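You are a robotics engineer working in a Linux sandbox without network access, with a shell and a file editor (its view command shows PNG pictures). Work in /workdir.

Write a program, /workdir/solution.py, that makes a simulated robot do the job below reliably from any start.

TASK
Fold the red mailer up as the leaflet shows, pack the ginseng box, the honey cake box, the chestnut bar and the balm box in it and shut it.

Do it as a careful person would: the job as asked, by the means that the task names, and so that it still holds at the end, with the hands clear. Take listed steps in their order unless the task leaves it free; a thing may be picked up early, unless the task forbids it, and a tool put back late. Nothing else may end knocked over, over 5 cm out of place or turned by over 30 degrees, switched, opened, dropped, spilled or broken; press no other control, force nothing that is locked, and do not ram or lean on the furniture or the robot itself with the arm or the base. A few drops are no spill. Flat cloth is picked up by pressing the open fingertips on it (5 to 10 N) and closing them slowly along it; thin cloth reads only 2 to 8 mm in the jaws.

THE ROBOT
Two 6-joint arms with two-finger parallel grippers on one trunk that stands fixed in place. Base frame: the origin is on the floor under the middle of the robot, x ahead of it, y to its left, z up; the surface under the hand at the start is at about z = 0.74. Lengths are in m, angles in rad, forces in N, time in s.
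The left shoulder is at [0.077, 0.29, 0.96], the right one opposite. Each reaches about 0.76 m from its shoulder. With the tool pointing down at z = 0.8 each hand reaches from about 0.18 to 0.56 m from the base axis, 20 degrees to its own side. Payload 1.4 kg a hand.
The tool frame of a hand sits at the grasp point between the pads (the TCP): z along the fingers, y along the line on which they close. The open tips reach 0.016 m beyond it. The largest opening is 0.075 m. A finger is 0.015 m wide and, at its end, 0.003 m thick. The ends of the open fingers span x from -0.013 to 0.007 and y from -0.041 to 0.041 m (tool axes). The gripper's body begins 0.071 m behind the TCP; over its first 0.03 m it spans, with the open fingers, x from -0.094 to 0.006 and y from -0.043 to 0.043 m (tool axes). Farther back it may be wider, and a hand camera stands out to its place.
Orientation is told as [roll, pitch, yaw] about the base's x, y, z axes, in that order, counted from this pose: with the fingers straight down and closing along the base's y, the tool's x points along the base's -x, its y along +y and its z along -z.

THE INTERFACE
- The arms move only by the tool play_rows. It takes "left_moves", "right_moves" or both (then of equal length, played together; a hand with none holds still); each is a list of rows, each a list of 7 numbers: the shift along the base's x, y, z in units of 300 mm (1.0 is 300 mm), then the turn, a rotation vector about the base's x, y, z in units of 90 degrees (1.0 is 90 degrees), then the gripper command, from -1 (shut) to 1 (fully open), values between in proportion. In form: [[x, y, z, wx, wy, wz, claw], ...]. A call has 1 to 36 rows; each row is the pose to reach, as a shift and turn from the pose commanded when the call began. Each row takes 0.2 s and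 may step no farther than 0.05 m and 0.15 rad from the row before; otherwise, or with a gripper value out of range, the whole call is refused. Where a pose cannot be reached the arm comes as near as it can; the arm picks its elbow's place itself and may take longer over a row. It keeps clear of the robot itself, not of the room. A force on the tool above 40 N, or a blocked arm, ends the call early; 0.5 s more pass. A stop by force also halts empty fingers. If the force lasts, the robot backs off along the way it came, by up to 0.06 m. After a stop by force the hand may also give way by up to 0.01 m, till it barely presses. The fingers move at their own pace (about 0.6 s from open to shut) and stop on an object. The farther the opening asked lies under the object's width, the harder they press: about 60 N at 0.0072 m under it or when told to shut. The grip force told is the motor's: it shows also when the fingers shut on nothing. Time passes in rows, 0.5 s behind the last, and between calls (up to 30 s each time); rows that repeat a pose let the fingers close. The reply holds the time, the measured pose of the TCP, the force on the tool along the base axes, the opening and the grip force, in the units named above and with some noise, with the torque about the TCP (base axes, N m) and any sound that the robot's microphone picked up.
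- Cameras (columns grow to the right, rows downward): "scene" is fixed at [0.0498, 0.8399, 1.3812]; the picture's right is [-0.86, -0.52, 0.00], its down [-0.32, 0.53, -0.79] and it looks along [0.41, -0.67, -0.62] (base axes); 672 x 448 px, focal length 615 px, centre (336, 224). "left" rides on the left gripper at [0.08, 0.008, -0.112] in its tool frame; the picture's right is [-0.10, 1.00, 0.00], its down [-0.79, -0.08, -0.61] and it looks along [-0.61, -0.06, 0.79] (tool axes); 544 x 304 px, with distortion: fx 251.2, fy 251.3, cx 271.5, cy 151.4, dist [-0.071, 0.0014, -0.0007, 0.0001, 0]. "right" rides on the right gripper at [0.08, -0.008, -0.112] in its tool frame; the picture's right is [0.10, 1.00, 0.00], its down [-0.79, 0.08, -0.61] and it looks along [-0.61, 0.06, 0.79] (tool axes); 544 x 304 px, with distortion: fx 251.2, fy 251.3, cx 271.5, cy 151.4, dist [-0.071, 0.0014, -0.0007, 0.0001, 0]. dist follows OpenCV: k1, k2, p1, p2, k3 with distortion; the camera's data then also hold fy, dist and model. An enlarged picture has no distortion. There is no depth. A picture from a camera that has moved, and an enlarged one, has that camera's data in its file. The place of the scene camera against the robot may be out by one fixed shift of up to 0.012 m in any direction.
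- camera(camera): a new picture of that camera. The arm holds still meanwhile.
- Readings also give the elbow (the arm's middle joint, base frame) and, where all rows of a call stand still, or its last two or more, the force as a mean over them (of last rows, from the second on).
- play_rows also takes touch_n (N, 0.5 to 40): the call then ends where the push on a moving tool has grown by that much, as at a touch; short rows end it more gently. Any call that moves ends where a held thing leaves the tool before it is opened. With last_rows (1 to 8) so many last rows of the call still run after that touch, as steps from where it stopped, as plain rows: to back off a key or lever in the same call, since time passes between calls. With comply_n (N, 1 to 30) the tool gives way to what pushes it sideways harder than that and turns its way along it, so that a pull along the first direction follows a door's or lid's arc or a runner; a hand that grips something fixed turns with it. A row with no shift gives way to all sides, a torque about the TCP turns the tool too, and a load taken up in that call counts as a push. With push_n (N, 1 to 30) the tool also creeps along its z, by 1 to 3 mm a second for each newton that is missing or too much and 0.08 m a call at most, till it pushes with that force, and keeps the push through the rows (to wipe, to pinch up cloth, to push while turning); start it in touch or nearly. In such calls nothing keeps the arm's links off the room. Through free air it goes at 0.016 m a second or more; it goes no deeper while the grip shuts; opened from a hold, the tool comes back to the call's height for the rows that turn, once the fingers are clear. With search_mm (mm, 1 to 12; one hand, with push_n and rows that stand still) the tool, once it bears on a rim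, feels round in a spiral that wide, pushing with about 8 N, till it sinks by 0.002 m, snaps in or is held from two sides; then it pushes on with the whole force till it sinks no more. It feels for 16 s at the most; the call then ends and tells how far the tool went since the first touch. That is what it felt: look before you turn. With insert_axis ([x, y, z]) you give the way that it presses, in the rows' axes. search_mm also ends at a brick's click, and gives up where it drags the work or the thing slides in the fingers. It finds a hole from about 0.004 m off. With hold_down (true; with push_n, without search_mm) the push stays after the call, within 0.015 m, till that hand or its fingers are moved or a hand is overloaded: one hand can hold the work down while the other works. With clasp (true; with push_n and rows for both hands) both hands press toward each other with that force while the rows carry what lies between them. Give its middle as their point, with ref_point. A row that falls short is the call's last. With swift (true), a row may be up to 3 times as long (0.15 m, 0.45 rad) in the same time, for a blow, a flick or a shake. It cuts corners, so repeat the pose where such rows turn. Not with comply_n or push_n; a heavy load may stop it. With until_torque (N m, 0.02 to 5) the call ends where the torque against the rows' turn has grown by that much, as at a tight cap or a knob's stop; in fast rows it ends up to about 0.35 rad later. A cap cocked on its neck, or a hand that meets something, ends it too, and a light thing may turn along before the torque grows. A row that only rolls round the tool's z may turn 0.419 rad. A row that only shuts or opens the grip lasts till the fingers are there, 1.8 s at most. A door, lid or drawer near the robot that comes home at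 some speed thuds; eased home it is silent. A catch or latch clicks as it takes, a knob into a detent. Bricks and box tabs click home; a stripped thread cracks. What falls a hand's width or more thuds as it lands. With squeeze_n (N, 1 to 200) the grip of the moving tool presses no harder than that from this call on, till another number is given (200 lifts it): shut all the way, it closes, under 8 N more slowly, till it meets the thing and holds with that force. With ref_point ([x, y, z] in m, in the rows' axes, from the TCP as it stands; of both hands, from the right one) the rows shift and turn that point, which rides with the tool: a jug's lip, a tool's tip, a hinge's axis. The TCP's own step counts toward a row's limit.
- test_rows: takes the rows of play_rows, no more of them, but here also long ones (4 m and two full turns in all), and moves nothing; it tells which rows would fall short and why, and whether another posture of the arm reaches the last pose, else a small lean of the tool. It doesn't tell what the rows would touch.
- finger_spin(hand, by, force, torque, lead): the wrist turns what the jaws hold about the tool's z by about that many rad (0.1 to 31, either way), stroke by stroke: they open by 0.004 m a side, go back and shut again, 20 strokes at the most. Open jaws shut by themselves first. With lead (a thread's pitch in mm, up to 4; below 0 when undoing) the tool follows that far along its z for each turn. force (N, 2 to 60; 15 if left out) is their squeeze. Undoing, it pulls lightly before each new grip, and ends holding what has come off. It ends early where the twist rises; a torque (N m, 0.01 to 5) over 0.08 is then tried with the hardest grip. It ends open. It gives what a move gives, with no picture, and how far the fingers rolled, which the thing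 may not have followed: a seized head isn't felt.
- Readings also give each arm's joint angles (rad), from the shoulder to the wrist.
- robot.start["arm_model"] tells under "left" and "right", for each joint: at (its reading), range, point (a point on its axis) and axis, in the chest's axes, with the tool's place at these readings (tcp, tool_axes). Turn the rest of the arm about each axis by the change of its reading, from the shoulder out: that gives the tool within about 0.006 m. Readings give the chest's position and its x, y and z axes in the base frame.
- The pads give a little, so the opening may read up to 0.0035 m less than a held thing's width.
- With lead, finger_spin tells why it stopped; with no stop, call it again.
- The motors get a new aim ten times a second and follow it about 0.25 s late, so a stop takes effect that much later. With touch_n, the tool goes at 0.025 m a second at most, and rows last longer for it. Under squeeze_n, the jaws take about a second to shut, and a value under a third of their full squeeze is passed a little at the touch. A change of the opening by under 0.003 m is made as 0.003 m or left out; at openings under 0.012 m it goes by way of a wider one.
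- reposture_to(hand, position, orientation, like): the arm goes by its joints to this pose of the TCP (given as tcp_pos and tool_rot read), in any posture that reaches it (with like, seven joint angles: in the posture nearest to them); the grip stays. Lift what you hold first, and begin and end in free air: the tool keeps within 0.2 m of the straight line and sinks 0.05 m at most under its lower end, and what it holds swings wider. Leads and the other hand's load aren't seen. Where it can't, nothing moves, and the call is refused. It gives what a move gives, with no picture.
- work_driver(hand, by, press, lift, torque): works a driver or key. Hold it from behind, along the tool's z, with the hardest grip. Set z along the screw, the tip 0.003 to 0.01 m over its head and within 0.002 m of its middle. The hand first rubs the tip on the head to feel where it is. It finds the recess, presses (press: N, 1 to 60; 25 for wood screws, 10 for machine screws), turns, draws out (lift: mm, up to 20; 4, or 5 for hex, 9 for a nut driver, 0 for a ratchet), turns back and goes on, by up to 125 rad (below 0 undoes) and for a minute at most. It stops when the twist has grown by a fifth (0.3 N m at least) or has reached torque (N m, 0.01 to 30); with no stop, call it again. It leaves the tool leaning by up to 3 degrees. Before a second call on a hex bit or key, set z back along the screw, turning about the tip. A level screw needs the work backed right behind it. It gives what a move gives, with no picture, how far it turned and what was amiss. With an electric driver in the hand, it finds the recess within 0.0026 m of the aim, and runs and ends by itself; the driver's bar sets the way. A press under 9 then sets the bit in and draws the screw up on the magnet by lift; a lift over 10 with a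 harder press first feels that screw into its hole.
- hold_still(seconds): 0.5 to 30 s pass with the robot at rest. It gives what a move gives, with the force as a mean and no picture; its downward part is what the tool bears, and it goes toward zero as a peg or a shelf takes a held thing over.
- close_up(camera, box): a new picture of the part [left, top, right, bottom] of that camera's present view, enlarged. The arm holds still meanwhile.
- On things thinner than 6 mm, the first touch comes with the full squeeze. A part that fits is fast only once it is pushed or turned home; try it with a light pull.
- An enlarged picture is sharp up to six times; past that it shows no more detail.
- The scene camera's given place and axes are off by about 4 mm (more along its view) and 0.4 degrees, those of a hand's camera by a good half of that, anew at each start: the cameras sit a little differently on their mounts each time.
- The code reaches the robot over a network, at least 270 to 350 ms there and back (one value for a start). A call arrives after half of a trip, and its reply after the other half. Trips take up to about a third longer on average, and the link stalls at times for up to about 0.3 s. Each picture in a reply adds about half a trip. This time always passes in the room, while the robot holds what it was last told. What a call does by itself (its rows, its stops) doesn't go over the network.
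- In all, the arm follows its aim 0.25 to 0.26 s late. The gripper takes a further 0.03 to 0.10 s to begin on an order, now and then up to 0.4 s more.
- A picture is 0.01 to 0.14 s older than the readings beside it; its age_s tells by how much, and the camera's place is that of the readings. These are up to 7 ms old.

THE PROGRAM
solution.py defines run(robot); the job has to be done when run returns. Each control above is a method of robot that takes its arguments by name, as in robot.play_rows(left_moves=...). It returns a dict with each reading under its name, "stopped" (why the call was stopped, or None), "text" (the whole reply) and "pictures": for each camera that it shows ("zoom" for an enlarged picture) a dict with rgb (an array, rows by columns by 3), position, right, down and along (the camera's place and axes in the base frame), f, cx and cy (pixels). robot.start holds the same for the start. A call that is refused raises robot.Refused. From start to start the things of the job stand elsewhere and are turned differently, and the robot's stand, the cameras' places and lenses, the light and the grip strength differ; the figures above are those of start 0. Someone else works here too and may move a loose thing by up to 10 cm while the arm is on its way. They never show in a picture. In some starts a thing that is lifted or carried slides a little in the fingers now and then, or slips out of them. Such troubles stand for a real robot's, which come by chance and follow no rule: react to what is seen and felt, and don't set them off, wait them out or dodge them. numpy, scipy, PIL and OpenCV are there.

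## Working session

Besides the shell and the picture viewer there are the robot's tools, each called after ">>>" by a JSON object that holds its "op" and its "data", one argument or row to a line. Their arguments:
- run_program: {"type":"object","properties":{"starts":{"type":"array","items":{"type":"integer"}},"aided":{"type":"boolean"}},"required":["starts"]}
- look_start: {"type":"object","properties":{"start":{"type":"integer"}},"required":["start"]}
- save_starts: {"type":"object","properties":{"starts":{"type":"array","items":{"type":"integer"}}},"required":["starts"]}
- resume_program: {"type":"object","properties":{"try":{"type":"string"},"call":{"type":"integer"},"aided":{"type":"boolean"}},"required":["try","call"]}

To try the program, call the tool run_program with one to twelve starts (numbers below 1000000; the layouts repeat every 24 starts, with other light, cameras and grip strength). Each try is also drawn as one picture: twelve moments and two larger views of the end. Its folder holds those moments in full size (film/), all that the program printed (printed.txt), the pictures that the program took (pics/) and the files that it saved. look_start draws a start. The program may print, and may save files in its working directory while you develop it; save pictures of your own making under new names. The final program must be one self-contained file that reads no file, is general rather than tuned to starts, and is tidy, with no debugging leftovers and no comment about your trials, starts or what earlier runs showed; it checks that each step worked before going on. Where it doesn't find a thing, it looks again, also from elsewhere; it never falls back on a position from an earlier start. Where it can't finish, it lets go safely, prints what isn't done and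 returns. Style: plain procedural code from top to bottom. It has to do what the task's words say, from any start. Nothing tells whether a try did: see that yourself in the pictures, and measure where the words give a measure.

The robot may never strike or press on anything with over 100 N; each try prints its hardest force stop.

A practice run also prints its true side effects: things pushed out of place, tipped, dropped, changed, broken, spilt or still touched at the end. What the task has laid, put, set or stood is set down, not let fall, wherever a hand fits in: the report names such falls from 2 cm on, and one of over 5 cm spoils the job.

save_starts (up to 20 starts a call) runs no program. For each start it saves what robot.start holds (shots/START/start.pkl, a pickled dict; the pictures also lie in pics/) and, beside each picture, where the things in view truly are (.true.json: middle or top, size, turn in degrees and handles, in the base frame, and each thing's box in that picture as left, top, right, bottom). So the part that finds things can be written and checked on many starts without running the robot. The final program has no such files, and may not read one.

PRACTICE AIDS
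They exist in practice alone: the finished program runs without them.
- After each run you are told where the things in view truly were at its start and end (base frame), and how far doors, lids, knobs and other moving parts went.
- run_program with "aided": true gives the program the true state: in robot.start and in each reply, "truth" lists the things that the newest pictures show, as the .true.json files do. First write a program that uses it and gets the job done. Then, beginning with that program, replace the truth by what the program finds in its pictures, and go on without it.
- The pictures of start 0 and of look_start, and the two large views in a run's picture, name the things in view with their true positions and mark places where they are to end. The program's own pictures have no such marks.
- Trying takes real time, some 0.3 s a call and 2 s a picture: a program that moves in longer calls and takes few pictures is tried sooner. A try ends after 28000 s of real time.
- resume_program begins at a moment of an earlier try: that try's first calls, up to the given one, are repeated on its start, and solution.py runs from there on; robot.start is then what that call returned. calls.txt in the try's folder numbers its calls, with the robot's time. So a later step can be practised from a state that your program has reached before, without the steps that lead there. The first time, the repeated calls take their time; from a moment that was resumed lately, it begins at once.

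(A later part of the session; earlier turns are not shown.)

```bash
cd /workdir && cat src/28_ready.py
```

```text
# ---------------------------------------------------------------- getting to know the place

HIGH_LOOKS = (0.34, 0.16, 0), (0.41, 0.36, 0), (0.33, 0.52, 80), (0.24, 0.40, 0)
LOW_LOOKS = ((130, -40, 170, 0, 0, 0), (130, -15, 80, 0, 25, 0), (130, -68, 80, 21, 0, 90),
             (130, 20, 80, 40, 30, 92), (200, -40, 80, 48, 10, 0), (160, -60, 80, 22, 8, -70))


def high_pictures(looks, hands=HANDS):
    views = []
    for x, y, roll in looks:
        travel(**{hand: [(np.array([x, -SIDE[hand] * y, 0.96]), yawed(SIDE[hand] * roll) @ DOWN, 75)] for hand in hands})
        views += [picture(camera) for camera in hands + (('scene',) if y > 0.38 else ())]
    return views


def low_pictures(looks):
    """Pictures of the flat blank from postures like those in which the hands will work."""
    place, views = frame(), []
    set_frame(0.38, np.clip(place[1], -0.1, 0.03), -90)
    for u, v, z, *lean in looks:
        travel(**{hand: [at((SIDE[hand] * u, v, z), leaning(hand, *lean), 75)] for hand in HANDS})
        views += [picture(hand) for hand in HANDS]
    set_frame(*place)
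    return views


def survey():
    """Finds the blank, learns the errors of the arms and cameras from it, and finds the table and the items."""
    views = high_pictures(HIGH_LOOKS)
    if find_blank(views) < 0.4:
        views += high_pictures([(x - 0.05, y + 0.04, roll + 30) for x, y, roll in HIGH_LOOKS])
        if find_blank(views) < 0.3:
            raise Failed('the flat red mailer was not found')
    views += low_pictures(LOW_LOOKS)
    calibrate(views)
    find_table(views)
    shares = table_map(views)
    for name in SIZES:
        score, S.items[name] = spot_item(name, shares)
        if score < 0.2:
            search_for(name)


# ---------------------------------------------------------------- handling the items

def hand_for(name):
    return 'left' if S.items[name][1] > S.origin[1] else 'right'


def toward_shoulder(hand, place):
    return np.degrees(np.arctan2(-0.3 * SIDE[hand] - place[1], 0.06 - place[0]))


def apart(one, other, period=360):
    """The difference between two angles, the short way round."""
    return (one - other + period / 2) % period - period / 2


def search_for(name):
    """Looks over the whole table for an item."""
    views = high_pictures(HIGH_LOOKS[1:] + ((0.42, 0.3, -50),))
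    score, place = spot_item(name, table_map(views))
    if score < 0.2:
        raise Failed(f'the {name} was not found')
    S.items[name] = place


def sight(name):
    """Finds an item's exact place from close by, from one side after another."""
    eyes = []
    for attempt in range(6):
        if attempt == 3:
            search_for(name)
        hand, (x, y, yaw), stances = hand_for(name), S.items[name], []
        for twist in range(0, 360, 30):
            for lean in (-12, 0, 14, 28):
                for tilt in (-15, 0, 15):
                    axes = over((x, y, yaw + twist), 0, lean, tilt)[1]
                    position = (x, y, TABLE + 0.018) - axes @ (-0.035, 0, 0.135)
                    eye = position + axes @ (0.08, 0, -0.112)
                    merit = (min(slack(hand, position, axes), 18) * 5 + min([0.13] + [np.linalg.norm(eye - seen) for seen in eyes]) * 500
                             - abs(apart(twist, 0, 180)) / 3 - abs(apart(yaw + twist, 180 + 20 * SIDE[hand])) / 10 - abs(lean) / 2 - abs(tilt))
                    stances.append((merit, position, axes, eye))
        _, position, axes, eye = max(stances, key=lambda stance: stance[0])
        travel(**{hand: [(position, axes, 75)]})
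        view = picture(hand)
        score, rough = spot_item(name, table_map([view]))
        step, place = fit_item(name, view, rough if score > 0.45 else S.items[name])
        moved = np.hypot(*(place - S.items[name])[:2]) > 0.035
        dbg_item(name, score, step, place)
        if step > 0.24 and score > 0.12:
            S.items[name] = place
            if not moved:
                return
        eyes = [] if moved else eyes + [eye]
    raise Failed(f'the {name} was not seen clearly')


def footprint(name, place):
    """Points all over the underside of an item at a place."""
    length, width, _ = np.divide(SIZES[name], 2000)
    points = np.stack(np.meshgrid(np.linspace(-length, length, 7), np.linspace(-width, width, 3), [TABLE]), -1).reshape(-1, 3)
    return points @ yawed(place[2]).T + (*place[:2], 0)


def packing_grip(hand, place):
    """From which of its ends an item is best taken for packing, and the slack of that grip."""
    grips = [place + (0, 0, flip) for flip in (0, 180)]
    slacks = [min(slack(hand, *over(grip, z, 28)) for z in (0, 70)) for grip in grips]
    best = np.argmax([min(free, 15) - abs(apart(grip[2], 180)) / 90 for grip, free in zip(grips, slacks)])
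    return grips[best], slacks[best]


def take(name, place, lean, tilt=0, spare=22):
    """Grips an item by its long sides, low down; False, with the hand lifted and open again, if that failed."""
    hand, width = hand_for(name), SIZES[name][1]
    twisted = abs(apart(place[2], S.items[name][2], 180)) > 5
    gap = min(75, width + spare + 12 * twisted)
    travel(**{hand: [over(place, 70, lean, tilt, gap), over(place, 34, lean, tilt)]})
    if touch_down(hand, depth=-8) < 12 + gap / 2 * abs(sin(tilt)):
        go(hand, by((0, 0, 4), hand))
        jaws(hand, 0, squeeze_n=15, rest=3)
        dbg('gripped', hand)
        if -6 < S.gap[hand] - width < 4 + 16 * twisted:
            return True
    release(hand, gap)
    return False


def release(hand, gap, height=70):
    go(hand, (S.pos[hand], S.rot[hand], gap), rest=2, squeeze_n=200)
    go(hand, by((0, 0, 25), hand), step=12)
    go(hand, by((0, 0, height - 25), hand))


def parking_plan(name, free):
    """Chooses a grip, and a place with room around it from which the item is easily packed."""
    hand, start = hand_for(name), S.items[name]
    free = free.copy()
    for other in S.items.keys() - {name}:
        for point in footprint(other, S.items[other]):
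            free = np.minimum(free, np.linalg.norm(GROUND - point, axis=-1) * 1000 - 22).astype(np.float32)
    grips = [(start + (0, 0, flip + twist), lean, tilt, abs(twist) / 2 + abs(tilt) / 2 + abs(lean - 14) / 14)
             for flip in (0, 180) for twist in (0, -25, 25) for lean in (-14, 0, 14, 28, 38) for tilt in (0, -12, 12)]
    grips.sort(key=lambda grip: grip[3] - 2 * min(10, *(slack(hand, *over(grip[0], z, *grip[1:3])) for z in (0, 70))))
    cells, goals = GROUND[::3, ::3][(free > 12)[::3, ::3] & (SIDE[hand] * (GROUND[::3, ::3, 1] - S.origin[1]) < 0)], []
    for turned in range(-75, 76, 15):
        spaces = sample(free, as_cells(footprint(name, (0, 0, start[2] + turned)) + cells[:, None])).min(1)
        costs = np.linalg.norm(cells[:, :2] - start[:2], axis=1) * 100 + abs(turned) / 15 - spaces.clip(None, 14) * 3
        goals += [(cost, (*cell[:2], turned)) for cost, cell in zip(costs, cells)]
    for place, lean, tilt, _ in grips[:4]:
        for _, (x, y, turned) in sorted(goals)[:600]:
            goal = np.array([x, y, place[2] + turned])
            if (packing_grip(hand, np.array([x, y, start[2] + turned]))[1] > 16
                    and min(slack(hand, *over(stop, 15, lean, tilt)) for stop in (goal, (goal + place) / 2)) > 6):
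                return place, goal, lean, tilt
    raise Failed(f'there is no room for the {name}')


def set_aside(name, free):
    """Moves an item till it lies where there is room (free, in mm for each cell of the table) and the hand can take it."""
    for attempt in range(5):
        sight(name)
        hand, start = hand_for(name), S.items[name]
        if sample(free, as_cells(footprint(name, start))).min() > 2 and packing_grip(hand, start)[1] > 5:
            return
        place, goal, lean, tilt = parking_plan(name, free)
        dbg_plan(name, place, goal, lean, tilt)
        if take(name, place, lean, tilt, spare=22 - 10 * (attempt % 2)):
            level = tip(hand)[2]
            if go(hand, *[over(stop, level + up, lean, tilt) for stop, up in ((place, 24), (goal, 24), (goal, 6))], step=30, carrying=True):
                touch_down(hand, 2.5, depth=level - 12)
            S.items[name] = np.array([*(S.pos[hand] + TIP * S.rot[hand][:, 2])[:2], start[2] + goal[2] - place[2]])
            release(hand, S.gap[hand] + 20 if S.gap[hand] > 20 else 75)
    raise Failed(f'the {name} could not be moved aside')


# ---------------------------------------------------------------- making room and laying the blank straight

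CENTRE = np.array([0, 0.055, 0])      # the middle of the flat blank's area


def clear_place(place, margin, nearest=0, folds=None):
    """The place closest to a given one, and no nearer to the robot than a limit, where the mailer keeps off the furniture."""
    rim = np.vstack([RIMS[name][::3] @ axes.T + shift for name, (axes, shift) in panel_poses(folds or {}).items()])
    rim = rim @ yawed(place[2]).T / 1000 + (*place[:2], TABLE)
    shifts = np.array([(x, y, 0) for x in np.arange(0, -0.12, -0.005) for y in np.arange(0, -0.2, -0.005) if x == 0 or place[0] + x >= nearest])
    return place + shifts[(np.minimum(room(rim + shifts[:, None]).min(1), margin) * 10 - np.linalg.norm(shifts, axis=1)).argmax()]


def way_to(goal):
    """The places through which the flat blank is slid."""
    ends = [np.array([*(yawed(yaw) @ CENTRE + (x, y, 0))[:2], yaw]) for x, y, yaw in (frame(), goal)]
    ends[0][2] = goal[2] + apart(ends[0][2], goal[2])
    count = int(max(np.hypot(*(ends[1] - ends[0])[:2]) / 0.03, abs(ends[1][2] - ends[0][2]) / 8)) + 2
    return [clear_place(stop - yawed(stop[2]) @ CENTRE, 0.015) for stop in np.linspace(*ends, count)[1:]]


def choose_places():
    """Where the mailer is to be for each part of the job, so that it stays on the table and within the arms' range."""
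    near = S.table[0]
    S.places = {'prising': clear_place(np.array([max(0.42, near + 0.14), -0.02, -102]), 0.022, 0.398),
                'walls': clear_place(np.array([0.378, -0.02, -100]), 0.012, 0.378, {'back': 25}), 'ears': (0.376, -0.01, -88),
                'sides': (max(0.376, near + 0.085), -0.01, -88), 'lid': (max(0.387, near + 0.085), -0.01, -96)}


def free_space(areas):
    """For each cell of the table, its distance (mm) from the table's edges and from polygons around the mailer's places."""
    free = on_table(GROUND, 0.008) & (room(GROUND) > 0.035)
    for place, polygons in areas:
        free &= ~covered(GROUND, 0, place, polygons)
    return cv2.distanceTransform(free.astype(np.uint8), cv2.DIST_L2, 5) * CELL * 1000


def make_room():
    """Moves aside the items that lie in the way of the blank or of the hands that fold it."""
    flat = [*outlines({}).values(), rectangle(120, 340)]
    areas = [(place, flat) for place in (frame(), *way_to(S.places['prising']), S.places['walls'])]
    areas += [(S.places['walls'], [rectangle(255, 235) + (127, 117)])]
    areas += [(S.places[part], [rectangle(580, 100) - (0, 40), rectangle(500, 270)]) for part in ('ears', 'sides')]
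    free = free_space(areas)
    for name in sorted(SIZES, key=lambda name: -abs(S.items[name][1])):
        if sample(free, as_cells(footprint(name, S.items[name]))).min() < 22:
            set_aside(name, free)


def slide_blank(way):
    """Slides the flat blank through some places, under the fingertips of both hands."""
    spots = np.array([(u, v, 0) for u in range(-220, 221, 20) for v in range(-100, 281, 20)])
    spots = spots[covered(world(spots[:, None] + np.c_[rectangle(36, 36), np.zeros(4)])).all(1)]
    tracks = np.array([spots @ yawed(yaw).T / 1000 + (x, y, 0) for x, y, yaw in (frame(), *way)])

    def above(hand, point, z):
        return over((*point[:2], 180 + 25 * SIDE[hand]), z, 10, 0, 0)

    ends = tracks[[0, len(way) // 2, -1]].swapaxes(0, 1)
    slacks = [np.array([min(slack(hand, *above(hand, point, 0)) for point in points) for points in ends]) for hand in HANDS]
    spacing = (tracks[:, :, None, 1] - tracks[:, None, :, 1]).min(0) * 1000
    inland = (tracks[..., 0].min(0) - S.table[0]) * 1000
    merit = np.minimum(np.minimum(slacks[0], inland)[:, None], np.minimum(np.minimum(slacks[1], inland), spacing - 195)).clip(None, 25)
    chosen = dict(zip(HANDS, np.unravel_index((merit - np.abs(spacing - 240) / 100).argmax(), merit.shape)))
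    dbg_plan('slide', spots[chosen['left']], spots[chosen['right']], merit.max(), len(way))
    travel(**{hand: [above(hand, tracks[0, i], z) for z in (110, 16)] for hand, i in chosen.items()})
    level = {hand: touch_down(hand) - 2 for hand in HANDS}
    press = dict(step=8, push_n=7, insert_axis=[0, 0, -1])
    move(**{hand: [above(hand, point, level[hand]) for point in tracks[[0, 0, *range(len(tracks))], i]] for hand, i in chosen.items()}, **press)
    dbg('dragged', *HANDS)
    move(**{hand: [by(lag(hand) * (1, 1, 0), hand)] for hand in HANDS}, **press)
    dbg('more', *HANDS)
    lift_off(*HANDS, height=60)
    for hand in HANDS:
        aim_here(hand)
    set_frame(*way[-1])


def lay_straight():
    """Brings the flat blank to the place where its folding begins."""
    goal = S.places['prising']
    for _ in range(7):
        match(high_pictures(HIGH_LOOKS[:1]) + [picture('scene')], ())
        dbg_look('blank')
        if np.hypot(*(frame() - goal)[:2]) < 0.016 and abs(apart(frame()[2], goal[2])) < 4 and frame()[0] > goal[0] - 0.008:
            calibrate(low_pictures(LOW_LOOKS[1:4]), (0.004, 0.004, 1))
            return
        slide_blank([place for place in way_to(goal) if abs(apart(place[2], frame()[2])) < 50])
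    raise Failed('the blank could not be laid straight')
```

```bash
cd /workdir && cat src/30_fold.py
```

```text
# ---------------------------------------------------------------- folding

def press_on(hand, spot, axes, newtons=20, approach=50):
    travel(**{hand: [at((*spot, approach), axes, 0), at((*spot, 16), axes)]})
    touch_down(hand)
    push(hand, (0, 0, -newtons))


def has_card(hand):
    return 1.5 < S.gap[hand] < 5


def prise_up_front(highest):
    """Bends the blank at its back crease by friction on the front edge, then scoops that edge up and pinches it."""
    u, spot, radius = -50, (30, 114), 196
    hook, hold, scoop = leaning('left', 0, -1, 90), leaning('right', 24, -12, -70), leaning('left', 0, 24, 90)
    travel(left=[at((u, -150, 70), hook, 0), at((u, -143, 16), hook)], right=[at((*spot, 70), hold, 0), at((*spot, 16), hold)])
    touch_down('right')
    level = touch_down('left', 2.5)
    go('left', by((0, 0, -7), 'left'))
    push('right', (0, 0, -9))
    go('right', by((0, -42, 0), 'right'), step=5, rest=1)
    push('right', (0, -4, -23))
    S.origin = world((0, tip('left')[1] + 132.5, 0))
    dbg('held', *HANDS)

    def arc(angle, along, axes, gap=0, ahead=0, sink=0):
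        across = 1.4 * min(angle / 12, 1)
        force = (0, along * cos(angle) + across * sin(angle), across * cos(angle) - along * sin(angle))
        point = (u, 63.5 - (radius - ahead) * cos(angle), level - sink + (radius - ahead) * sin(angle))
        return strained('left', at(point, axes, gap, -1), force)

    go('left', arc(0, 8, hook, sink=7), step=12)
    go('left', *[arc(angle, 8, leaning('left', 0, -1 - angle / 2, 90)) for angle in (2, 4, *np.linspace(7, highest, 7))], step=6, rest=10)
    dbg('lifted', 'left')
    go('left', arc(16, 7, leaning('left', 0, -8, 90)), arc(10, 7, leaning('left', 0, -5, 90)), arc(4, 5, hook), arc(4, 0, hook, ahead=-15), step=12)
    dbg('down', 'left')
    go('left', at((u, -146, 40), scoop, 20, -1), at((u, -140, 14), scoop, 75, -1))
    level = touch_down('left', 2.5, finger=-1)
    go('left', arc(0, 5, scoop, 75, sink=-1), step=12, rest=1)
    go('left', *[arc(angle, 5, scoop, 75) for angle in (1, 2, 4, 7, 10)], step=6)
    dbg('10', 'left')
    go('left', *[arc(angle, 3, scoop, 75, ahead=4 + angle / 5) for angle in (20, 30, 40, 50, 60, 70, 78, 85)], step=12)
    dbg('85', *HANDS)
    wait(10)
    go('left', *[arc(angle, 0, scoop, 75, ahead=22) for angle in (72, 60, 48)], step=20)
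    go('left', arc(48, 0, scoop, 35, ahead=22), arc(48, 0, scoop, 0, ahead=22), step=8, rest=3)
    dbg('pinched', 'left')
    lift_off('right', height=60)
    return has_card('left')


def raise_front():
    """Stands the pinched front wall up and folds it on, so that it springs back upright."""
    u, upright, holding, (x, y, yaw) = -50, leaning('left', 6, 0, 90), leaning('right', 32, 0, 10), S.places['walls']
    set_frame(x, S.origin[1], yaw)
    go('left', at((u, -55, 95), leaning('left', 3, 12, 90)), at((u, -66.5, 60), upright), step=15)
    set_frame(x, y, yaw)
    go('left', at((u, -66.5, 58), upright), step=15)
    dbg('upright', 'left')
    grip = touch_down('left', 4, depth=10)
    S.origin = world((0, tip('left')[1] + 66.5, 0))
    travel(right=[at((140, 50, 90), holding)])
    press_on('right', (80, 22), holding)

    def arc(angle, gap, radius=47):
        point = (u, -66.5 - radius * cos(angle) - 1.5 * sin(angle), 1.5 + radius * sin(angle) - 1.5 * cos(angle))
        return at(point, upright, gap, -1)

    go('left', strained('left', arc(90, 12, grip), (0, 3, 0)), rest=1)
    dbg('opened', *HANDS)
    follow('left', [arc(92, 30), *[arc(angle, 55) for angle in (98, 106, 114, 122, 129, 135, 135)]], step=12)
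    push('left', (0, 3, -13), rounds=3)
    wait(20)
    dbg('flat', *HANDS)
    lift_off('left', height=12)
    go('left', at((u, -70, 52), upright, 55, -1), at((u, -66.5, 52), upright), at((u, -66.5, 100), upright), step=20)
    press_on('left', (-165, -25), leaning('left', 20, 0, -55), approach=100)
    lift_off('right', height=60)
    S.folds.update(front=82, back=40)
    look('front', 'back')


def raise_back():
    """Turns the lid over like a page, so that the back wall springs back upright."""

    def page(angle, radius, u=78, out=50, behind=8):
        point = (u, 66.5 + radius * cos(angle) + behind * sin(angle), radius * sin(angle) - behind * cos(angle))
        return at(point, leaning('right', out, 0, 0), 0)

    travel(right=[at((200, 90, 110), page(0, 0, out=56)[1], 0), page(15, 130, 200, 56)])
    go('right', page(13, 130, out=56), step=25)
    dbg('under', *HANDS)
    go('right', page(25, 148, out=56), page(40, 160, out=56), page(55, 160, out=56), page(70, 150, out=54), page(85, 135),
       page(100, 125), page(116, 115), page(128, 105), step=20)
    dbg('pass2', 'right')
    follow('right', [page(132, 88), page(135, 72), page(137, 62), page(137, 62)], step=20)
    push('right', (0, -3, -11), rounds=3)
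    wait(20)
    dbg('pressed', *HANDS)
    lift_off('right', height=12)
    go('right', *[page(angle, 100, 85) for angle in (125, 110, 95, 78)], page(72, 115, 190), at((200, 0, 160), page(0, 0)[1]), step=25)
    S.folds.update(back=82)
    look('front', 'back')


def raise_walls():
    for highest in (25, 30, 22):
        if prise_up_front(highest):
            break
        go('left', by((0, -40, 20), 'left', 40))
        match(high_pictures(HIGH_LOOKS[:1]) + [picture('scene')], ())
    else:
        raise Failed('the front edge of the blank could not be lifted')
    raise_front()
    if S.folds['front'] < 60:
        raise Failed('the front wall does not stay up')
    for _ in range(3):
        raise_back()
        if S.folds['back'] > 70:
            lift_off('left', height=100)
            return
    raise Failed('the back wall does not stay up')


def front_grip(hand, z, gap=None):
    return at((SIDE[hand] * 62, -68, z), leaning(hand, 21, 0, 90), gap)


def pinch_front(hand, place=None):
    """Takes the front wall between the fingers, and slides the mailer by it to a place if one is given."""
    for _ in range(3):
        travel(**{hand: [front_grip(hand, 115, 50)]})
        if go(hand, front_grip(hand, 42), step=25) and jaws(hand, 0, rest=1, squeeze_n=200) and has_card(hand):
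            break
        let_go_front(hand)
        look('front', 'back')
    else:
        raise Failed('the front wall could not be gripped')
    if place is not None and np.abs((frame() - place) / (0.005, 0.005, 2)).max() > 1:
        set_frame(*place)
        go(hand, front_grip(hand, 44), step=15, swing=0.08, rest=1)


def hold_front(hand, place=None):
    pinch_front(hand, place)
    touch_down(hand, 4, depth=20)
    push(hand, (0, 0, -14))


def let_go_front(hand):
    go(hand, (S.pos[hand], S.rot[hand], None), (None, None, 30), rest=1)
    go(hand, by((0, 0, 75), hand))


def tuck_ears(hand):
    """Sweeps both ears on one side round with a fingertip, so far that they spring back square to their walls."""
    side, holder = SIDE[hand], OTHER[hand]
    # For each angle of the back (1) and the front (-1) ear, how the hand leans so that only the fingertip touches it.
    leans = {1: {-30: (60, 2, 20), 0: (62, -8, 20), 30: (63, -6, 20), 55: (59, 18, 20), 80: (58, 30, 24), 95: (47, 28, 68),
                 110: (39, 26, 98), 160: (40, 32, 92)},
             -1: {0: (18, 13, -70), 35: (22, 8, -70), 70: (25, 3, -70), 130: (25, -4, -70), 160: (25, -12, -70)}}

    def sweep(end, angle, radius=46, z=21, behind=7):
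        point = (side * (105 + radius * cos(angle) + behind * sin(angle)), end * (67.5 - radius * sin(angle) + behind * cos(angle)), z)
        lean = [np.interp(angle, list(leans[end]), values) for values in zip(*leans[end].values())]
        return at(point, leaning(hand, *lean), 0)

    travel(**{hand: [at((side * 205, 0, 110), sweep(1, 35)[1], 0)]})
    press_on(holder, (-side * 55, -5), leaning(holder, 20, 12, 90), approach=110)
    look('front', 'back')
    low = sweep(1, -30)[1]
    go(hand, at((side * 210, 60, 70), low), at((side * 195, 106, 30), low), at((side * 152, 107, 22), low), step=30)
    for end in (1, -1):
        go(hand, *[sweep(end, angle) for angle in (0, 15, 30, 43, 55, 68, 80, 95, 110, 122)], step=10)
        dbg('120', hand)
        follow(hand, [sweep(end, angle) for angle in (140, 155, 158)], step=10)
        wait(8)
        dbg('ear', hand)
        go(hand, *[sweep(end, angle) for angle in (135, 110, 95, 80, 62)], step=20)
        if end == 1:
            go(hand, sweep(1, 55, z=80), sweep(-1, 30, z=95), sweep(-1, -40, z=85), sweep(-1, -40), step=30)
    go(hand, by((0, 0, 80), hand))
    lift_off(holder, height=110)
    S.folds.update({hand + ' front ear': 90, hand + ' back ear': 88, 'front': 77})
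    look('front', 'back', hand + ' front ear', hand + ' back ear')


def fold_ears():
    pinch_front('left', S.places['ears'])
    let_go_front('left')
    for hand in HANDS:
        for _ in range(2):
            tuck_ears(hand)
            if min(S.folds[hand + ' front ear'], S.folds[hand + ' back ear']) > 55:
                break
        else:
            raise Failed(f'the {hand} ears do not stay in')


def raised(hand, angle, radius=110, behind=6):
    """The waypoint from which a fingertip props a side panel at an angle."""
    point = (SIDE[hand] * (108.3 + radius * cos(angle) + behind * sin(angle)), min(-15, angle - 45), radius * sin(angle) - behind * cos(angle))
    return at(point, leaning(hand, 50 - angle / 4, 10 + angle / 6, 0), 0)


def crease_side(hand):
    """Tilts the mailer by its front wall, slips a fingertip under one side panel and bends the panel, so that it stays off the table."""
    side, holder, scoop = SIDE[hand], OTHER[hand], leaning(hand, 50, 10, 0)
    for height in (98, 108):
        travel(**{hand: [at((side * 262, -45, 110), scoop, 0)]})
        pinch_front(holder, S.places['sides'])
        go(holder, front_grip(holder, height), step=15)
        go(hand, at((side * 262, -45, 16), scoop), at((side * 222, -45, 11), scoop), step=25)
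        dbg('under', *HANDS)
        go(holder, front_grip(holder, 48), step=15)
        touch_down(holder, 4, depth=20)
        push(holder, (0, 0, -14))
        go(hand, *[raised(hand, angle) for angle in (15, 30, 45, 60, 75, 88)], step=15)
        dbg('raised', *HANDS)
        go(hand, raised(hand, 60), raised(hand, 30, 120), raised(hand, 25, 160), raised(hand, 50, 170), step=30)
        let_go_front(holder)
        S.folds.update({hand + ' outer': 38, hand + ' top': 2, hand + ' inner': 2, 'front': 83})
        look('back', hand + ' outer')
        if S.folds[hand + ' outer'] > 25:
            return
    raise Failed(f'the {hand} side wall could not be lifted')


def right_back_wall(hand):
    """Nudges the lid forward by its wing, till the back ears stand on the base."""
    side, axes = SIDE[hand], leaning(hand, 50, 12, 0)
    go(hand, *[at((side * u, v, 130), axes, 0) for u, v in ((205, 40), (185, 122), (138, 122))])
    go(hand, at((side * 138, 67, 130), axes), step=12, rest=8)
    go(hand, at((side * 138, 100, 130), axes), step=10)
    go(hand, at((side * 190, 100, 130), axes), at((side * 225, 20, 130), axes))


def roll_side(hand):
    """Stands a side wall up, rolls its inner half over the ears and presses the tabs home; True if they clicked."""
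    side, clicks = SIDE[hand], S.clicks

    def rolled(angle, out, gap=75, radius=46, behind=6):
        point = (side * (108.3 - radius * sin(angle) + behind * cos(angle)), min(22, angle / 2 - 12), 64.5 + radius * cos(angle) + behind * sin(angle))
        return at(point, leaning(hand, out, min(50, 25 + angle * 0.4), 0), gap, side)

    def astride(inner, gap, z):
        return at((side * (inner + gap / 2), 25, z), leaning(hand, 0, 50, 0), gap)

    go(hand, raised(hand, 22, 160), raised(hand, 22))
    go(hand, *[raised(hand, angle) for angle in (45, 60, 75, 88)], step=20)
    dbg('raised', *HANDS)
    go(hand, rolled(3, 24, 0), *[rolled(3, 22, gap) for gap in (15, 30, 45, 60, 75)], step=12)
    go(hand, *[rolled(angle, 22 - angle / 4) for angle in (12, 30, 50, 68, 82)], step=12)
    dbg('rolled', hand)
    go(hand, astride(62, 75, 60), astride(64, 75, 46), step=6, rest=1)
    dbg('over', hand)
    go(hand, astride(66, 60, 44), astride(68, 46, 40), astride(74, 39, 32), astride(80, 33, 26), step=4, rest=1)
    dbg('deep', hand)
    for gap in (14, 13, 16):
        go(hand, astride(90, 21, 27), astride(97, 14, 28), rest=1)
        go(hand, astride(105, 0, 28), rest=3, squeeze_n=200)
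        dbg('shut', hand)
        jaws(hand, gap, rest=2)
        go(hand, by((0, 0, -22), hand), step=3, touch_n=6)
        dbg('touched', hand)
        push(hand, (0, 0, -18), where=PALM)
        dbg('pressed', *HANDS)
        lift_off(hand, height=8)
        if S.clicks >= clicks + 2:
            break
    jaws(hand, 34, rest=1)
    go(hand, by((0, -5, 75), hand), step=25)
    return S.clicks >= clicks + 2


def fold_sides():
    for hand in reversed(HANDS):
        crease_side(hand)
    for hand in HANDS:
        travel(**{hand: [at((SIDE[hand] * 225, 0, 135), leaning(hand, 50, 12, 0), 0)]})
        hold_front(OTHER[hand])
        right_back_wall(hand)
        clicked = roll_side(hand)
        let_go_front(OTHER[hand])
        S.folds.update({hand + ' outer': 90, hand + ' top': 90, hand + ' inner': 90, 'front': 88, 'back': 88})
        look('back', hand + ' outer')
        if not clicked or S.folds[hand + ' outer'] < 78:
            raise Failed(f'the {hand} side wall did not lock')
```

```bash
cd /workdir && cat src/40_pack.py src/50_shut.py src/90_run.py; ls dev; cat dev/harness.py
```

```text
# ---------------------------------------------------------------- packing

# The items lie side by side across the base: u where each is lowered, u where it is left, and the tilt that clears the side wall.
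SLOTS = {'honey cake box': (-14, -14, 0), 'ginseng box': (-69, -64, 13), 'balm box': (40, 32, 0), 'chestnut bar': (75, 68, -14)}


def stand_by(hand):
    """The waypoint beside the mailer from which a hand watches it."""
    return at((SIDE[hand] * 235, -20, 170), leaning(hand, 25, 0, 90), 75)


def is_inside(name, hand):
    """Looks down into the mailer for an item."""
    travel(**{hand: [at((SIDE[hand] * 60, -20, 140), leaning(hand, 0, 0, 90), 75)]})
    shares = table_map([picture(hand)], 0.021)
    inside = (np.abs(local(GROUND)[..., :2]) < (98, 62)).all(-1)
    area = shares[name][inside].sum() * (CELL * 1000) ** 2 / np.prod(SIZES[name][:2])
    dbg_plan('inside', name, area)
    return area > 0.2


def put_in(name, hand, place):
    """Carries a gripped item to its slot and sets it down there; False if it slipped out on the way."""
    lowered, final, tilt = SLOTS[name]

    def inside(u, z, v=2, tilt=tilt):
        return at((u, v, z), turn(S.axes @ (0, np.radians(tilt), 0)) @ leaning(hand, 0, 28, 0))

    carried = (go(hand, over(place, 30, 28), inside(SIDE[hand] * 205, 34, -20, 0), inside(SIDE[hand] * 175, 92, -15, 0),
                  inside(lowered, 92, -5), inside(lowered, 85), step=35, carrying=True)
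               and S.gap[hand] > 20 and go(hand, inside(lowered, 38), step=20, carrying=True))
    dbg('carried', hand)
    if not carried or S.gap[hand] < 20:
        go(hand, by((0, 0, max(0, 110 - tip(hand)[2])), hand), squeeze_n=200)
        return False
    level = touch_down(hand, depth=2)
    dbg('floor', hand)
    go(hand, inside(lowered, level + 2), inside(final, level + 1, tilt=tilt * 0.7), step=3, rest=1)
    jaws(hand, S.gap[hand] + 5, rest=2, squeeze_n=200)
    go(hand, inside(final, level + 22, tilt=tilt * 0.7), step=8)
    go(hand, inside(final, 110, -10, tilt * 0.7))
    return True


def pack(name):
    for attempt in range(4):
        hand = hand_for(name)
        set_aside(name, free_space([(frame(), [rectangle(330, 220)])]))
        place = packing_grip(hand, S.items[name])[0]
        if take(name, place, 28, spare=22 - 10 * (attempt % 2)):
            put_in(name, hand, place)
            packed = is_inside(name, hand)
            dbg_items()
            travel(**{hand: [stand_by(hand)]})
            if packed:
                del S.items[name]
                return
    raise Failed(f'the {name} could not be packed')


def pack_all():
    travel(**{hand: [by((0, -20, 45), hand), stand_by(hand)] for hand in HANDS})
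    for name in SLOTS:
        look('back', 'lid')
        pack(name)


# ---------------------------------------------------------------- shutting

def fold_wing(hand, most=160):
    """Sweeps a wing of the upright lid round, so far that it springs back square."""
    side = SIDE[hand]
    leans = {-25: (60, 13, 12), 0: (65, 15, 14), 45: (62, 18, 14), 90: (53, 23, 4), 125: (27, 55, 2), 165: (24, 58, 0)}

    def sweep(angle, z=123, behind=7):
        radius = np.interp(angle, (0, 90, 160), (46, 37, 42))
        point = (side * (97.5 + radius * cos(angle) + behind * sin(angle)), 67.5 - radius * sin(angle) + behind * cos(angle) - 7 * cos(angle), z)
        lean = [np.interp(angle, list(leans), values) for values in zip(*leans.values())]
        return at(point, leaning(hand, *lean), 0)

    axes = sweep(-25)[1]
    go(hand, *[at((side * u, v, 132), axes, 0) for u, v in ((205, 20), (190, 105), (140, 102))])
    go(hand, *[sweep(angle) for angle in (0, 15, 30, 45, 60, 75, 90, 105, 122)], step=10)
    follow(hand, [sweep(angle) for angle in (140, most - 3, most)], step=10)
    wait(8)
    dbg('held', hand)
    go(hand, *[sweep(angle) for angle in (135, 110, 95, 80, 65)], step=20)
    go(hand, at((side * 185, -10, 140), sweep(65)[1]))
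    S.folds[hand + ' wing'] = 90
    look('lid', hand + ' wing')


def bend_flap(hand):
    """Pinches the tuck flap and turns it about its crease."""

    def grip(angle, gap=None, radius=24):
        axes = turn(S.axes[:, 0] * np.radians(angle)) @ leaning(hand, 55, 0, 90)
        return at((SIDE[hand] * 58, 67 - radius * sin(angle), 194 + radius * cos(angle)), axes, gap)

    go(hand, at((SIDE[hand] * 170, 0, 215), grip(0)[1], 50), at((SIDE[hand] * 125, 67, 232), grip(0)[1]))
    go(hand, grip(0), step=25)
    jaws(hand, 0, rest=2, squeeze_n=25)
    dbg('pinched', hand)
    go(hand, *[grip(angle) for angle in (13, 26, 39, 52, 65, 78)], swing=0.08, rest=1)
    dbg('bent', hand)
    wait(8)
    go(hand, grip(60), grip(45), swing=0.1)
    jaws(hand, 40, rest=1, squeeze_n=200)
    dbg('let go', hand)
    go(hand, grip(45, radius=90))
    S.folds['flap'] = 45
    look('lid', 'flap')


def on_panel(name, u, v, lid, flap, off=0):
    """A point on (or off) the outside of the lid or the flap, and the way into the card there."""
    axes, shift = panel_poses({'back': S.folds['back'], 'lid': lid + 90 - S.folds['back'], 'flap': flap})[name]
    return axes @ (u, v, -off) + shift + (0, -1.5, 0), axes[:, 2]


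def shut_lid():
    """Brings the lid down with open jaws astride its front crease, which keep the flap bent till it is behind the front wall."""
    u, prop, corner = 28, leaning('right', 54, -11, 0), np.array([0, 0, 2.5])
    stop = np.array([u + 10, 74, 42])

    def lean(back, out=24):
        return turn(S.axes[:, 0] * np.radians(back)) @ leaning('left', out, 0, 90)

    def astride(lid, flap, spare=0, off=0):
        axes = lean(*[np.interp(lid + flap, (45, 120, 140, 180), values) for values in ((22, 6, 6, 27), (36, 25, 24, 24))])
        point, (crease, inward) = on_panel('flap', u, 295, lid, flap, off)[0], on_panel('lid', u, 259, lid, flap)
        gap = min(75, (crease - point) @ inward / (axes[:, 1] @ S.axes @ inward) + spare)
        return at(point + corner + (0, max(0, tip('right')[1] - stop[1]), 0), axes, gap, -1)

    def steer(*stages):
        for stage in stages:
            for _ in range(3):
                position, axes, gap = astride(*stage)
                tilted = turn(rotvec(S.aim['left'][1] @ S.rot['left'].T)) @ axes
                beyond = S.axes @ np.clip(lag('left') * (0, 1, 1), -40, 40) / 1000
                go('left', (position + TIP * (axes[:, 2] - tilted[:, 2]) + beyond, tilted, gap), step=8)
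                dbg(f'{stage}', *HANDS)
                if np.linalg.norm((local(astride(*stage)[0]) - local(S.pos['left']))[1:]) < 4:
                    break

    lid, flap = S.folds['lid'] + S.folds['back'] - 90, S.folds['flap']
    travel(left=[astride(lid, flap, 99, 60), astride(lid, flap, 99, 14)],
           right=[at((190, 30, 90), prop, 0), at((150, 90, 60), prop), at(stop + (0, 14, 0), prop)])
    move(left=[astride(lid, flap, 99)], right=[at(stop, prop)], step=8)
    stages = (10, 54, 99), (21, 66, 99), (31, 78, 20), (38, 90, 8), (43, 102, 2), (48, 112), (55, 116), (62, 116), (67, 114), (71, 111)
    steer(*[stage for stage in stages if stage[0] + stage[1] > lid + flap])
    S.origin = world((0, max(0, tip('right')[1] - stop[1]), 0))
    spot = 129.5 + np.linalg.norm((tip('left', 1) - on_panel('lid', u, 129.5, 0, 0)[0])[1:])

    def on_lid(lid, newtons=3):
        point, inward = on_panel('lid', u, spot, lid, 90)
        return strained('left', at(point + corner, lean(8), 75, 1), inward * newtons)

    move(left=[on_lid(72)], right=[(S.pos['right'] + S.axes @ (0, 0.003, 0), S.rot['right'], None)], step=6, rest=1)
    dbg('eased', *HANDS)
    go('left', *[on_lid(lid, 4) for lid in (77, 82, 86, 90)], step=4, rest=1)
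    dbg('down', 'left')
    if tip('left', 1)[2] < 82:
        for newtons in (8, 14):
            push('left', (0, 0, -newtons), rounds=3)
        wait(15)
        dbg('pressed', 'left')
    lift_off('left', height=130)
    go('right', by((0, 14, 0), 'right'), at((150, 90, 60), prop), at((190, 30, 120), prop))
    travel(left=[by((-100, -20, 0), 'left'), stand_by('left')], right=[stand_by('right')])
    S.folds.update(lid=90, flap=90)
    look('lid', 'flap')


def fold_wings_and_flap():
    for hand in reversed(HANDS):
        travel(**{hand: [at((SIDE[hand] * 205, 20, 132), leaning(hand, 60, 13, 12), 0)]})
        hold_front(OTHER[hand], S.places['lid'])
        for most in (160, 166):
            fold_wing(hand, most)
            if S.folds[hand + ' wing'] > 79:
                break
        else:
            raise Failed(f'the {hand} wing of the lid does not stay bent')
        if hand == 'left':
            bend_flap(hand)
        let_go_front(OTHER[hand])


def shut():
    travel(right=[at((210, -20, 150), leaning('right', 30, 0, 0), 0)])
    look('lid', 'flap')
    for _ in range(3):
        shut_lid()
        if S.folds['lid'] > 80:
            return
    raise Failed('the lid does not stay shut')


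# ---------------------------------------------------------------- the job

def get_ready():
    survey()
    choose_places()
    make_room()
    lay_straight()


def withdraw():
    """Opens the hands and takes them up and out to the sides."""
    S.pressing = {}
    move(**{hand: [(S.pos[hand], S.rot[hand], max(S.gap[hand], 20) + 8 if S.gap[hand] < 65 else 75)] for hand in HANDS}, rest=2, squeeze_n=200)
    move(**{hand: [(S.pos[hand] * (1, 1, 0) + max(S.pos[hand][2], 0.92) * UP, None, None)] for hand in HANDS}, step=20)
    move(**{hand: [(np.array([0.3, -0.36 * SIDE[hand], 0.98]), DOWN, 75)] for hand in HANDS})


def start(robot):
    S.robot = robot
    note(robot.start)
    for hand in HANDS:
        S.sent[hand], S.aim[hand] = S.read[hand], (S.pos[hand], S.rot[hand], S.gap[hand])


STEPS = (('laying the blank straight', get_ready), ('raising the front and back walls', raise_walls), ('folding the ears in', fold_ears),
         ('folding and locking the side walls', fold_sides), ('packing the items', pack_all),
         ('folding the wings and the tuck flap', fold_wings_and_flap), ('shutting the lid', shut))


def run(robot):
    start(robot)
    for number, (_, step) in enumerate(STEPS):
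        try:
            step()
        except (Failed, robot.Refused) as trouble:
            print(f'Stopped: {trouble}. Not done:', ', '.join(name for name, _ in STEPS[number:]))
            break
    else:
        print('The mailer is folded, packed and shut.')
    withdraw()
base.py
c1.py
coll.py
e1.py
e2.py
e3.py
e4.py
e5.py
e6.py
e7.py
full.py
geo.py
harness.py
kin.py
layouts.pkl
mock.py
r1.py
r10.py
r2.py
r3.py
r4.py
r5.py
r6.py
r7.py
r8.py
r9.py
state.py
which.py

# ---------------- dev harness
import pickle,builtins,time
np.set_printoptions(precision=1,suppress=True,linewidth=200)
_LOG=open('log.txt','w')
def print(*a): builtins.print(*a,file=_LOG);_LOG.flush()
S.truth={};S.n=0
_note=note
def note(r):
    for t in r.get('truth',[]): S.truth[t['name']]=t
    if r.get('stopped') and 'changed by as much' not in r['stopped']: print('   !!',r['stopped'][:140])
    for l in r.get('text','').split('\n'):
        if 'out of reach' in l or any(w in l.lower() for w in('sound','heard','click','microph')): print('   !!',l[:200])
    return _note(r)
S.T=np.zeros(3);S.Tc=np.zeros(2)
def to_cal(x,y,yaw): return np.r_[S.Tc+yawed(S.T[2])[:2,:2]@((x,y)-S.Tc)+S.T[:2],yaw+S.T[2]]
def true_place(): m=S.truth['red mailer'];return to_cal(*m['centre'][:2],m['yaw'])
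def true_frame(): set_frame(*true_place())
def tie():
    m=S.truth['red mailer'];S.Tc=np.array(m['centre'][:2]);S.T=frame()-(*S.Tc,m['yaw']);print('tie',S.T*(1e3,1e3,1),*[np.degrees(S.errors[h][:6]) for h in HANDS])
def now(n): return 0 if mocked() else S.truth['red mailer '+n]['now']
def ang():
    t={x['name']:x for x in S.reply.get('truth',[])};m=S.truth['red mailer']
    return ' '.join(f"{''.join(w[0] for w in n.split()[2:])}={x['now']:.0f}" for n,x in sorted(t.items()) if 'now' in x and abs(x['now'])>0.9)+f" |M{np.round(local(np.r_[true_place()[:2],m['centre'][2]]),0)} {true_place()[2]-frame()[2]:.0f}"+(f" tilt{m['tilt']}" if m['tilt'] else '')
def dbg(tag,*hs):
    print(f"{tag} #{0 if mocked() else S.robot.n}",' '.join(f"{h[0]}{np.round(tip(h))} lag{np.round(lag(h))} F{np.round(S.axes.T@S.force[h],1)}"+(f" o{S.gap[h]:.1f}" if S.gap[h]>1 else '')+(f" g{S.reply[h+'_finger_force']:.0f} T{S.reply[h+'_torque'][0]:.2f}" if S.gap[h]>1 and S.reply.get(h+'_finger_force',0)>3 else '') for h in hs).replace('. ',' ').replace('.]',']').replace('  ',' '),ang())
def proj(c,P):
    d=np.asarray(P,float)-c['position'];z=d@c['along'];return c['cx']+c['f']*(d@c['right'])/z,c['cy']+c['f']*(d@c['down'])/z
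def keep(tag,r,key):
    for t in r.get('truth',[]): S.truth[t['name']]=t
    S.reply=dict(S.reply,truth=r.get('truth',[]))
    S.n+=1;pic=r['pictures'][key]
    if replaying(): return pic
    pickle.dump(dict(tag=tag,pic=pic,p=dict(S.pos),R=dict(S.rot),o=dict(S.gap),truth=dict(S.truth)),open(f'k{S.n:03d}_{tag}.pkl','wb'))
    return pic
def snap(tag,point=None,w=0.55,cam='scene'):
    if mocked(): return
    if point is None or cam!='scene' or not hasattr(S,'scene'):
        pic=keep(tag,S.robot.camera(camera=cam),cam)
        if cam=='scene': S.scene=pic
        return
    P=world(point);u,v=proj(S.scene,P);s=w*S.scene['f']/np.linalg.norm(P-S.scene['position'])
    keep(tag,S.robot.close_up(camera='scene',box=[int(x) for x in(max(0,u-s/2),max(0,v-s/3),min(672,u+s/2),min(448,v+s/3))]),'zoom')
def picture(camera):
    r=S.robot.camera(camera=camera);pic=r['pictures'][camera]
    for t in r.get('truth',[]): S.truth[t['name']]=t
    S.n+=1;v=as_view(camera,pic)
    if camera=='scene': S.scene=pic
    if not replaying(): pickle.dump(dict(tag='%d'%S.robot.n,view={k:x for k,x in v.items() if k not in('red','clear','small')},pos=dict(S.pos),rot=dict(S.rot),pic=pic,errors=S.errors,frame=frame(),folds=dict(S.folds),truth=dict(S.truth),place=true_place(),gap=dict(S.gap)),open(f'v{S.robot.n:03d}_{camera}.pkl','wb'))
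    return v
LONG={'outer':'outer wall','top':'wall top','inner':'inner wall','front':'front wall','back':'back wall','wing':'lid wing','flap':'tuck flap'}
def tname(n): return 'red mailer '+' '.join(n.split()[:-1]+[LONG.get(n.split()[-1],n.split()[-1])])
_look=look
def look(*loose):
    if mocked(): return
    q=_look(*loose);dbg_look('look %.2f'%q,*loose);return q
def dbg_look(tag,*loose):
    if mocked(): return
    e=(frame()-true_place())*(1e3,1e3,1);e[2]=apart(e[2],0)
    print(f'{tag} #{S.robot.n} t{S.reply.get("t",0):.0f} err',e,' '.join(f"{n}={S.folds[n]:.0f}/{S.truth.get(tname(n),{}).get('now',-99):.0f}" for n in loose),'LOOK OFF' if np.hypot(*e[:2])>6 or abs(e[2])>2.5 else '')
def item_place(name): t=S.truth[name];return to_cal(*t['centre'][:2],t['yaw'])
def dbg_item(name,score,step,place):
    if mocked(): return
    t=item_place(name);print(f'sight #{S.robot.n} {name[:4]} {score:.2f} {step:.2f} at',place*(1e3,1e3,1),'err',np.r_[(place-t)[:2]@yawed(t[2])[:2,:2]*1e3,apart(place[2],t[2],180)],f"z{S.truth[name]['centre'][2]*1e3-740:.0f} tilt{S.truth[name]['tilt']}")
def dbg_plan(*a): print('plan',*[np.round(x*(1e3,1e3,1)) if isinstance(x,np.ndarray) and x.dtype==float else round(x,2) if isinstance(x,float) else x for x in a])
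def dbg_items():
    if mocked(): return
    print('   items',' '.join(f"{n[:4]}{np.round(local(np.r_[item_place(n)[:2],S.truth[n]['centre'][2]]))} y{(item_place(n)[2]-frame()[2])%180-90:.0f} t{S.truth[n]['tilt']}" for n in SLOTS))
def mocked(): return type(S.robot).__name__=='Mock'
import glob,os,json
class Proxy:
    """records replies; on a resumed try serves the recorded ones first"""
    def __init__(s,robot,n=0):
        s.r=robot;s.Refused=robot.Refused;s.old=[];s.start=robot.start;s.f=open('rec.pkl','wb');s.i=open('rec.idx','w');s.n=n
        if robot.start.get('t',0)>0.05 and not n:
            key=s.key(robot.start);best=None
            for d in sorted(glob.glob('/workdir/runs/*/rec.idx'),reverse=True)[:150]:
                for n,l in enumerate(open(d)):
                    k=json.loads(l)
                    if n and abs(k[0]-key[0])<0.6 and len(k)==len(key):
                        e=np.abs(np.subtract(k,key)[1:]).max()+.001*abs(k[0]-key[0])
                        if best is None or e<best[0]-1e-9: best=e,d,n
            assert best[0]<.002,best
            f=open(best[1][:-3]+'pkl','rb');recs=[pickle.load(f) for _ in range(best[2]+1)]
            builtins.print('resumed',best,file=_LOG);s.start=recs[0][1];s.old=recs[1:]
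        s.put('start',s.start)
    def key(s,r): return [r.get('t',0)]+[float(x) for h in HANDS for x in r.get(h+'_tcp_pos',[])]
    def put(s,name,r):
        pickle.dump((name,r),s.f);s.f.flush();s.i.write(json.dumps(s.key(r))+'\n');s.i.flush()
    def __getattr__(s,name):
        def call(**k):
            if s.old:
                n,r=s.old.pop(0)
                if n!=name: builtins.print('REPLAY MISMATCH',s.n,n,name,file=_LOG)
            else: r=getattr(s.r,name)(**k)
            s.n+=1;s.put(name,r);return r
        return call
_start=start
def start(robot): _start(robot if type(robot).__name__=='Mock' else Proxy(robot))
def replaying(): return not mocked() and len(S.robot.old)>0
_print=print
def print(*a):
    if not (S.robot is not None and replaying()): _print(*a)

_survey=survey
def survey():
    _survey()
    if mocked(): return
    tie();print('layout',which(),'table',np.array(S.table)*1e3,'easel',np.array(S.easel)*1e3,*[n[:4]+str(np.round((S.items[n]-item_place(n))[:2]*1e3)) for n in SIZES if n in S.truth])
_calibrate=calibrate
def calibrate(views,*a):
    f=_calibrate(views,*a)
    if a: dbg_look('recal');tie()
    return f
def stepper(name,f):
    def g():
        f();dbg('== '+f.__name__+' t%.0f'%S.reply.get('t',0))
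        if not mocked() and not replaying(): pickle.dump({k:v for k,v in vars(S).items() if k[0]!='_' and k not in('robot','reply')},open(f'state_{S.robot.n}.pkl','wb'))
    return name,g
STEPS=[stepper(*s) for s in STEPS]
def load_state(robot,run,n):
    for k,v in pickle.load(open(f'/workdir/runs/{run}/state_{n}.pkl','rb')).items(): setattr(S,k,v)
    if type(robot).__name__=='Mock':
        S.robot=robot
        for h in HANDS: robot.p[h],robot.R[h]=S.sent[h]
        note(robot.rep())
    else: S.robot=Proxy(robot,n);note(robot.start)
```

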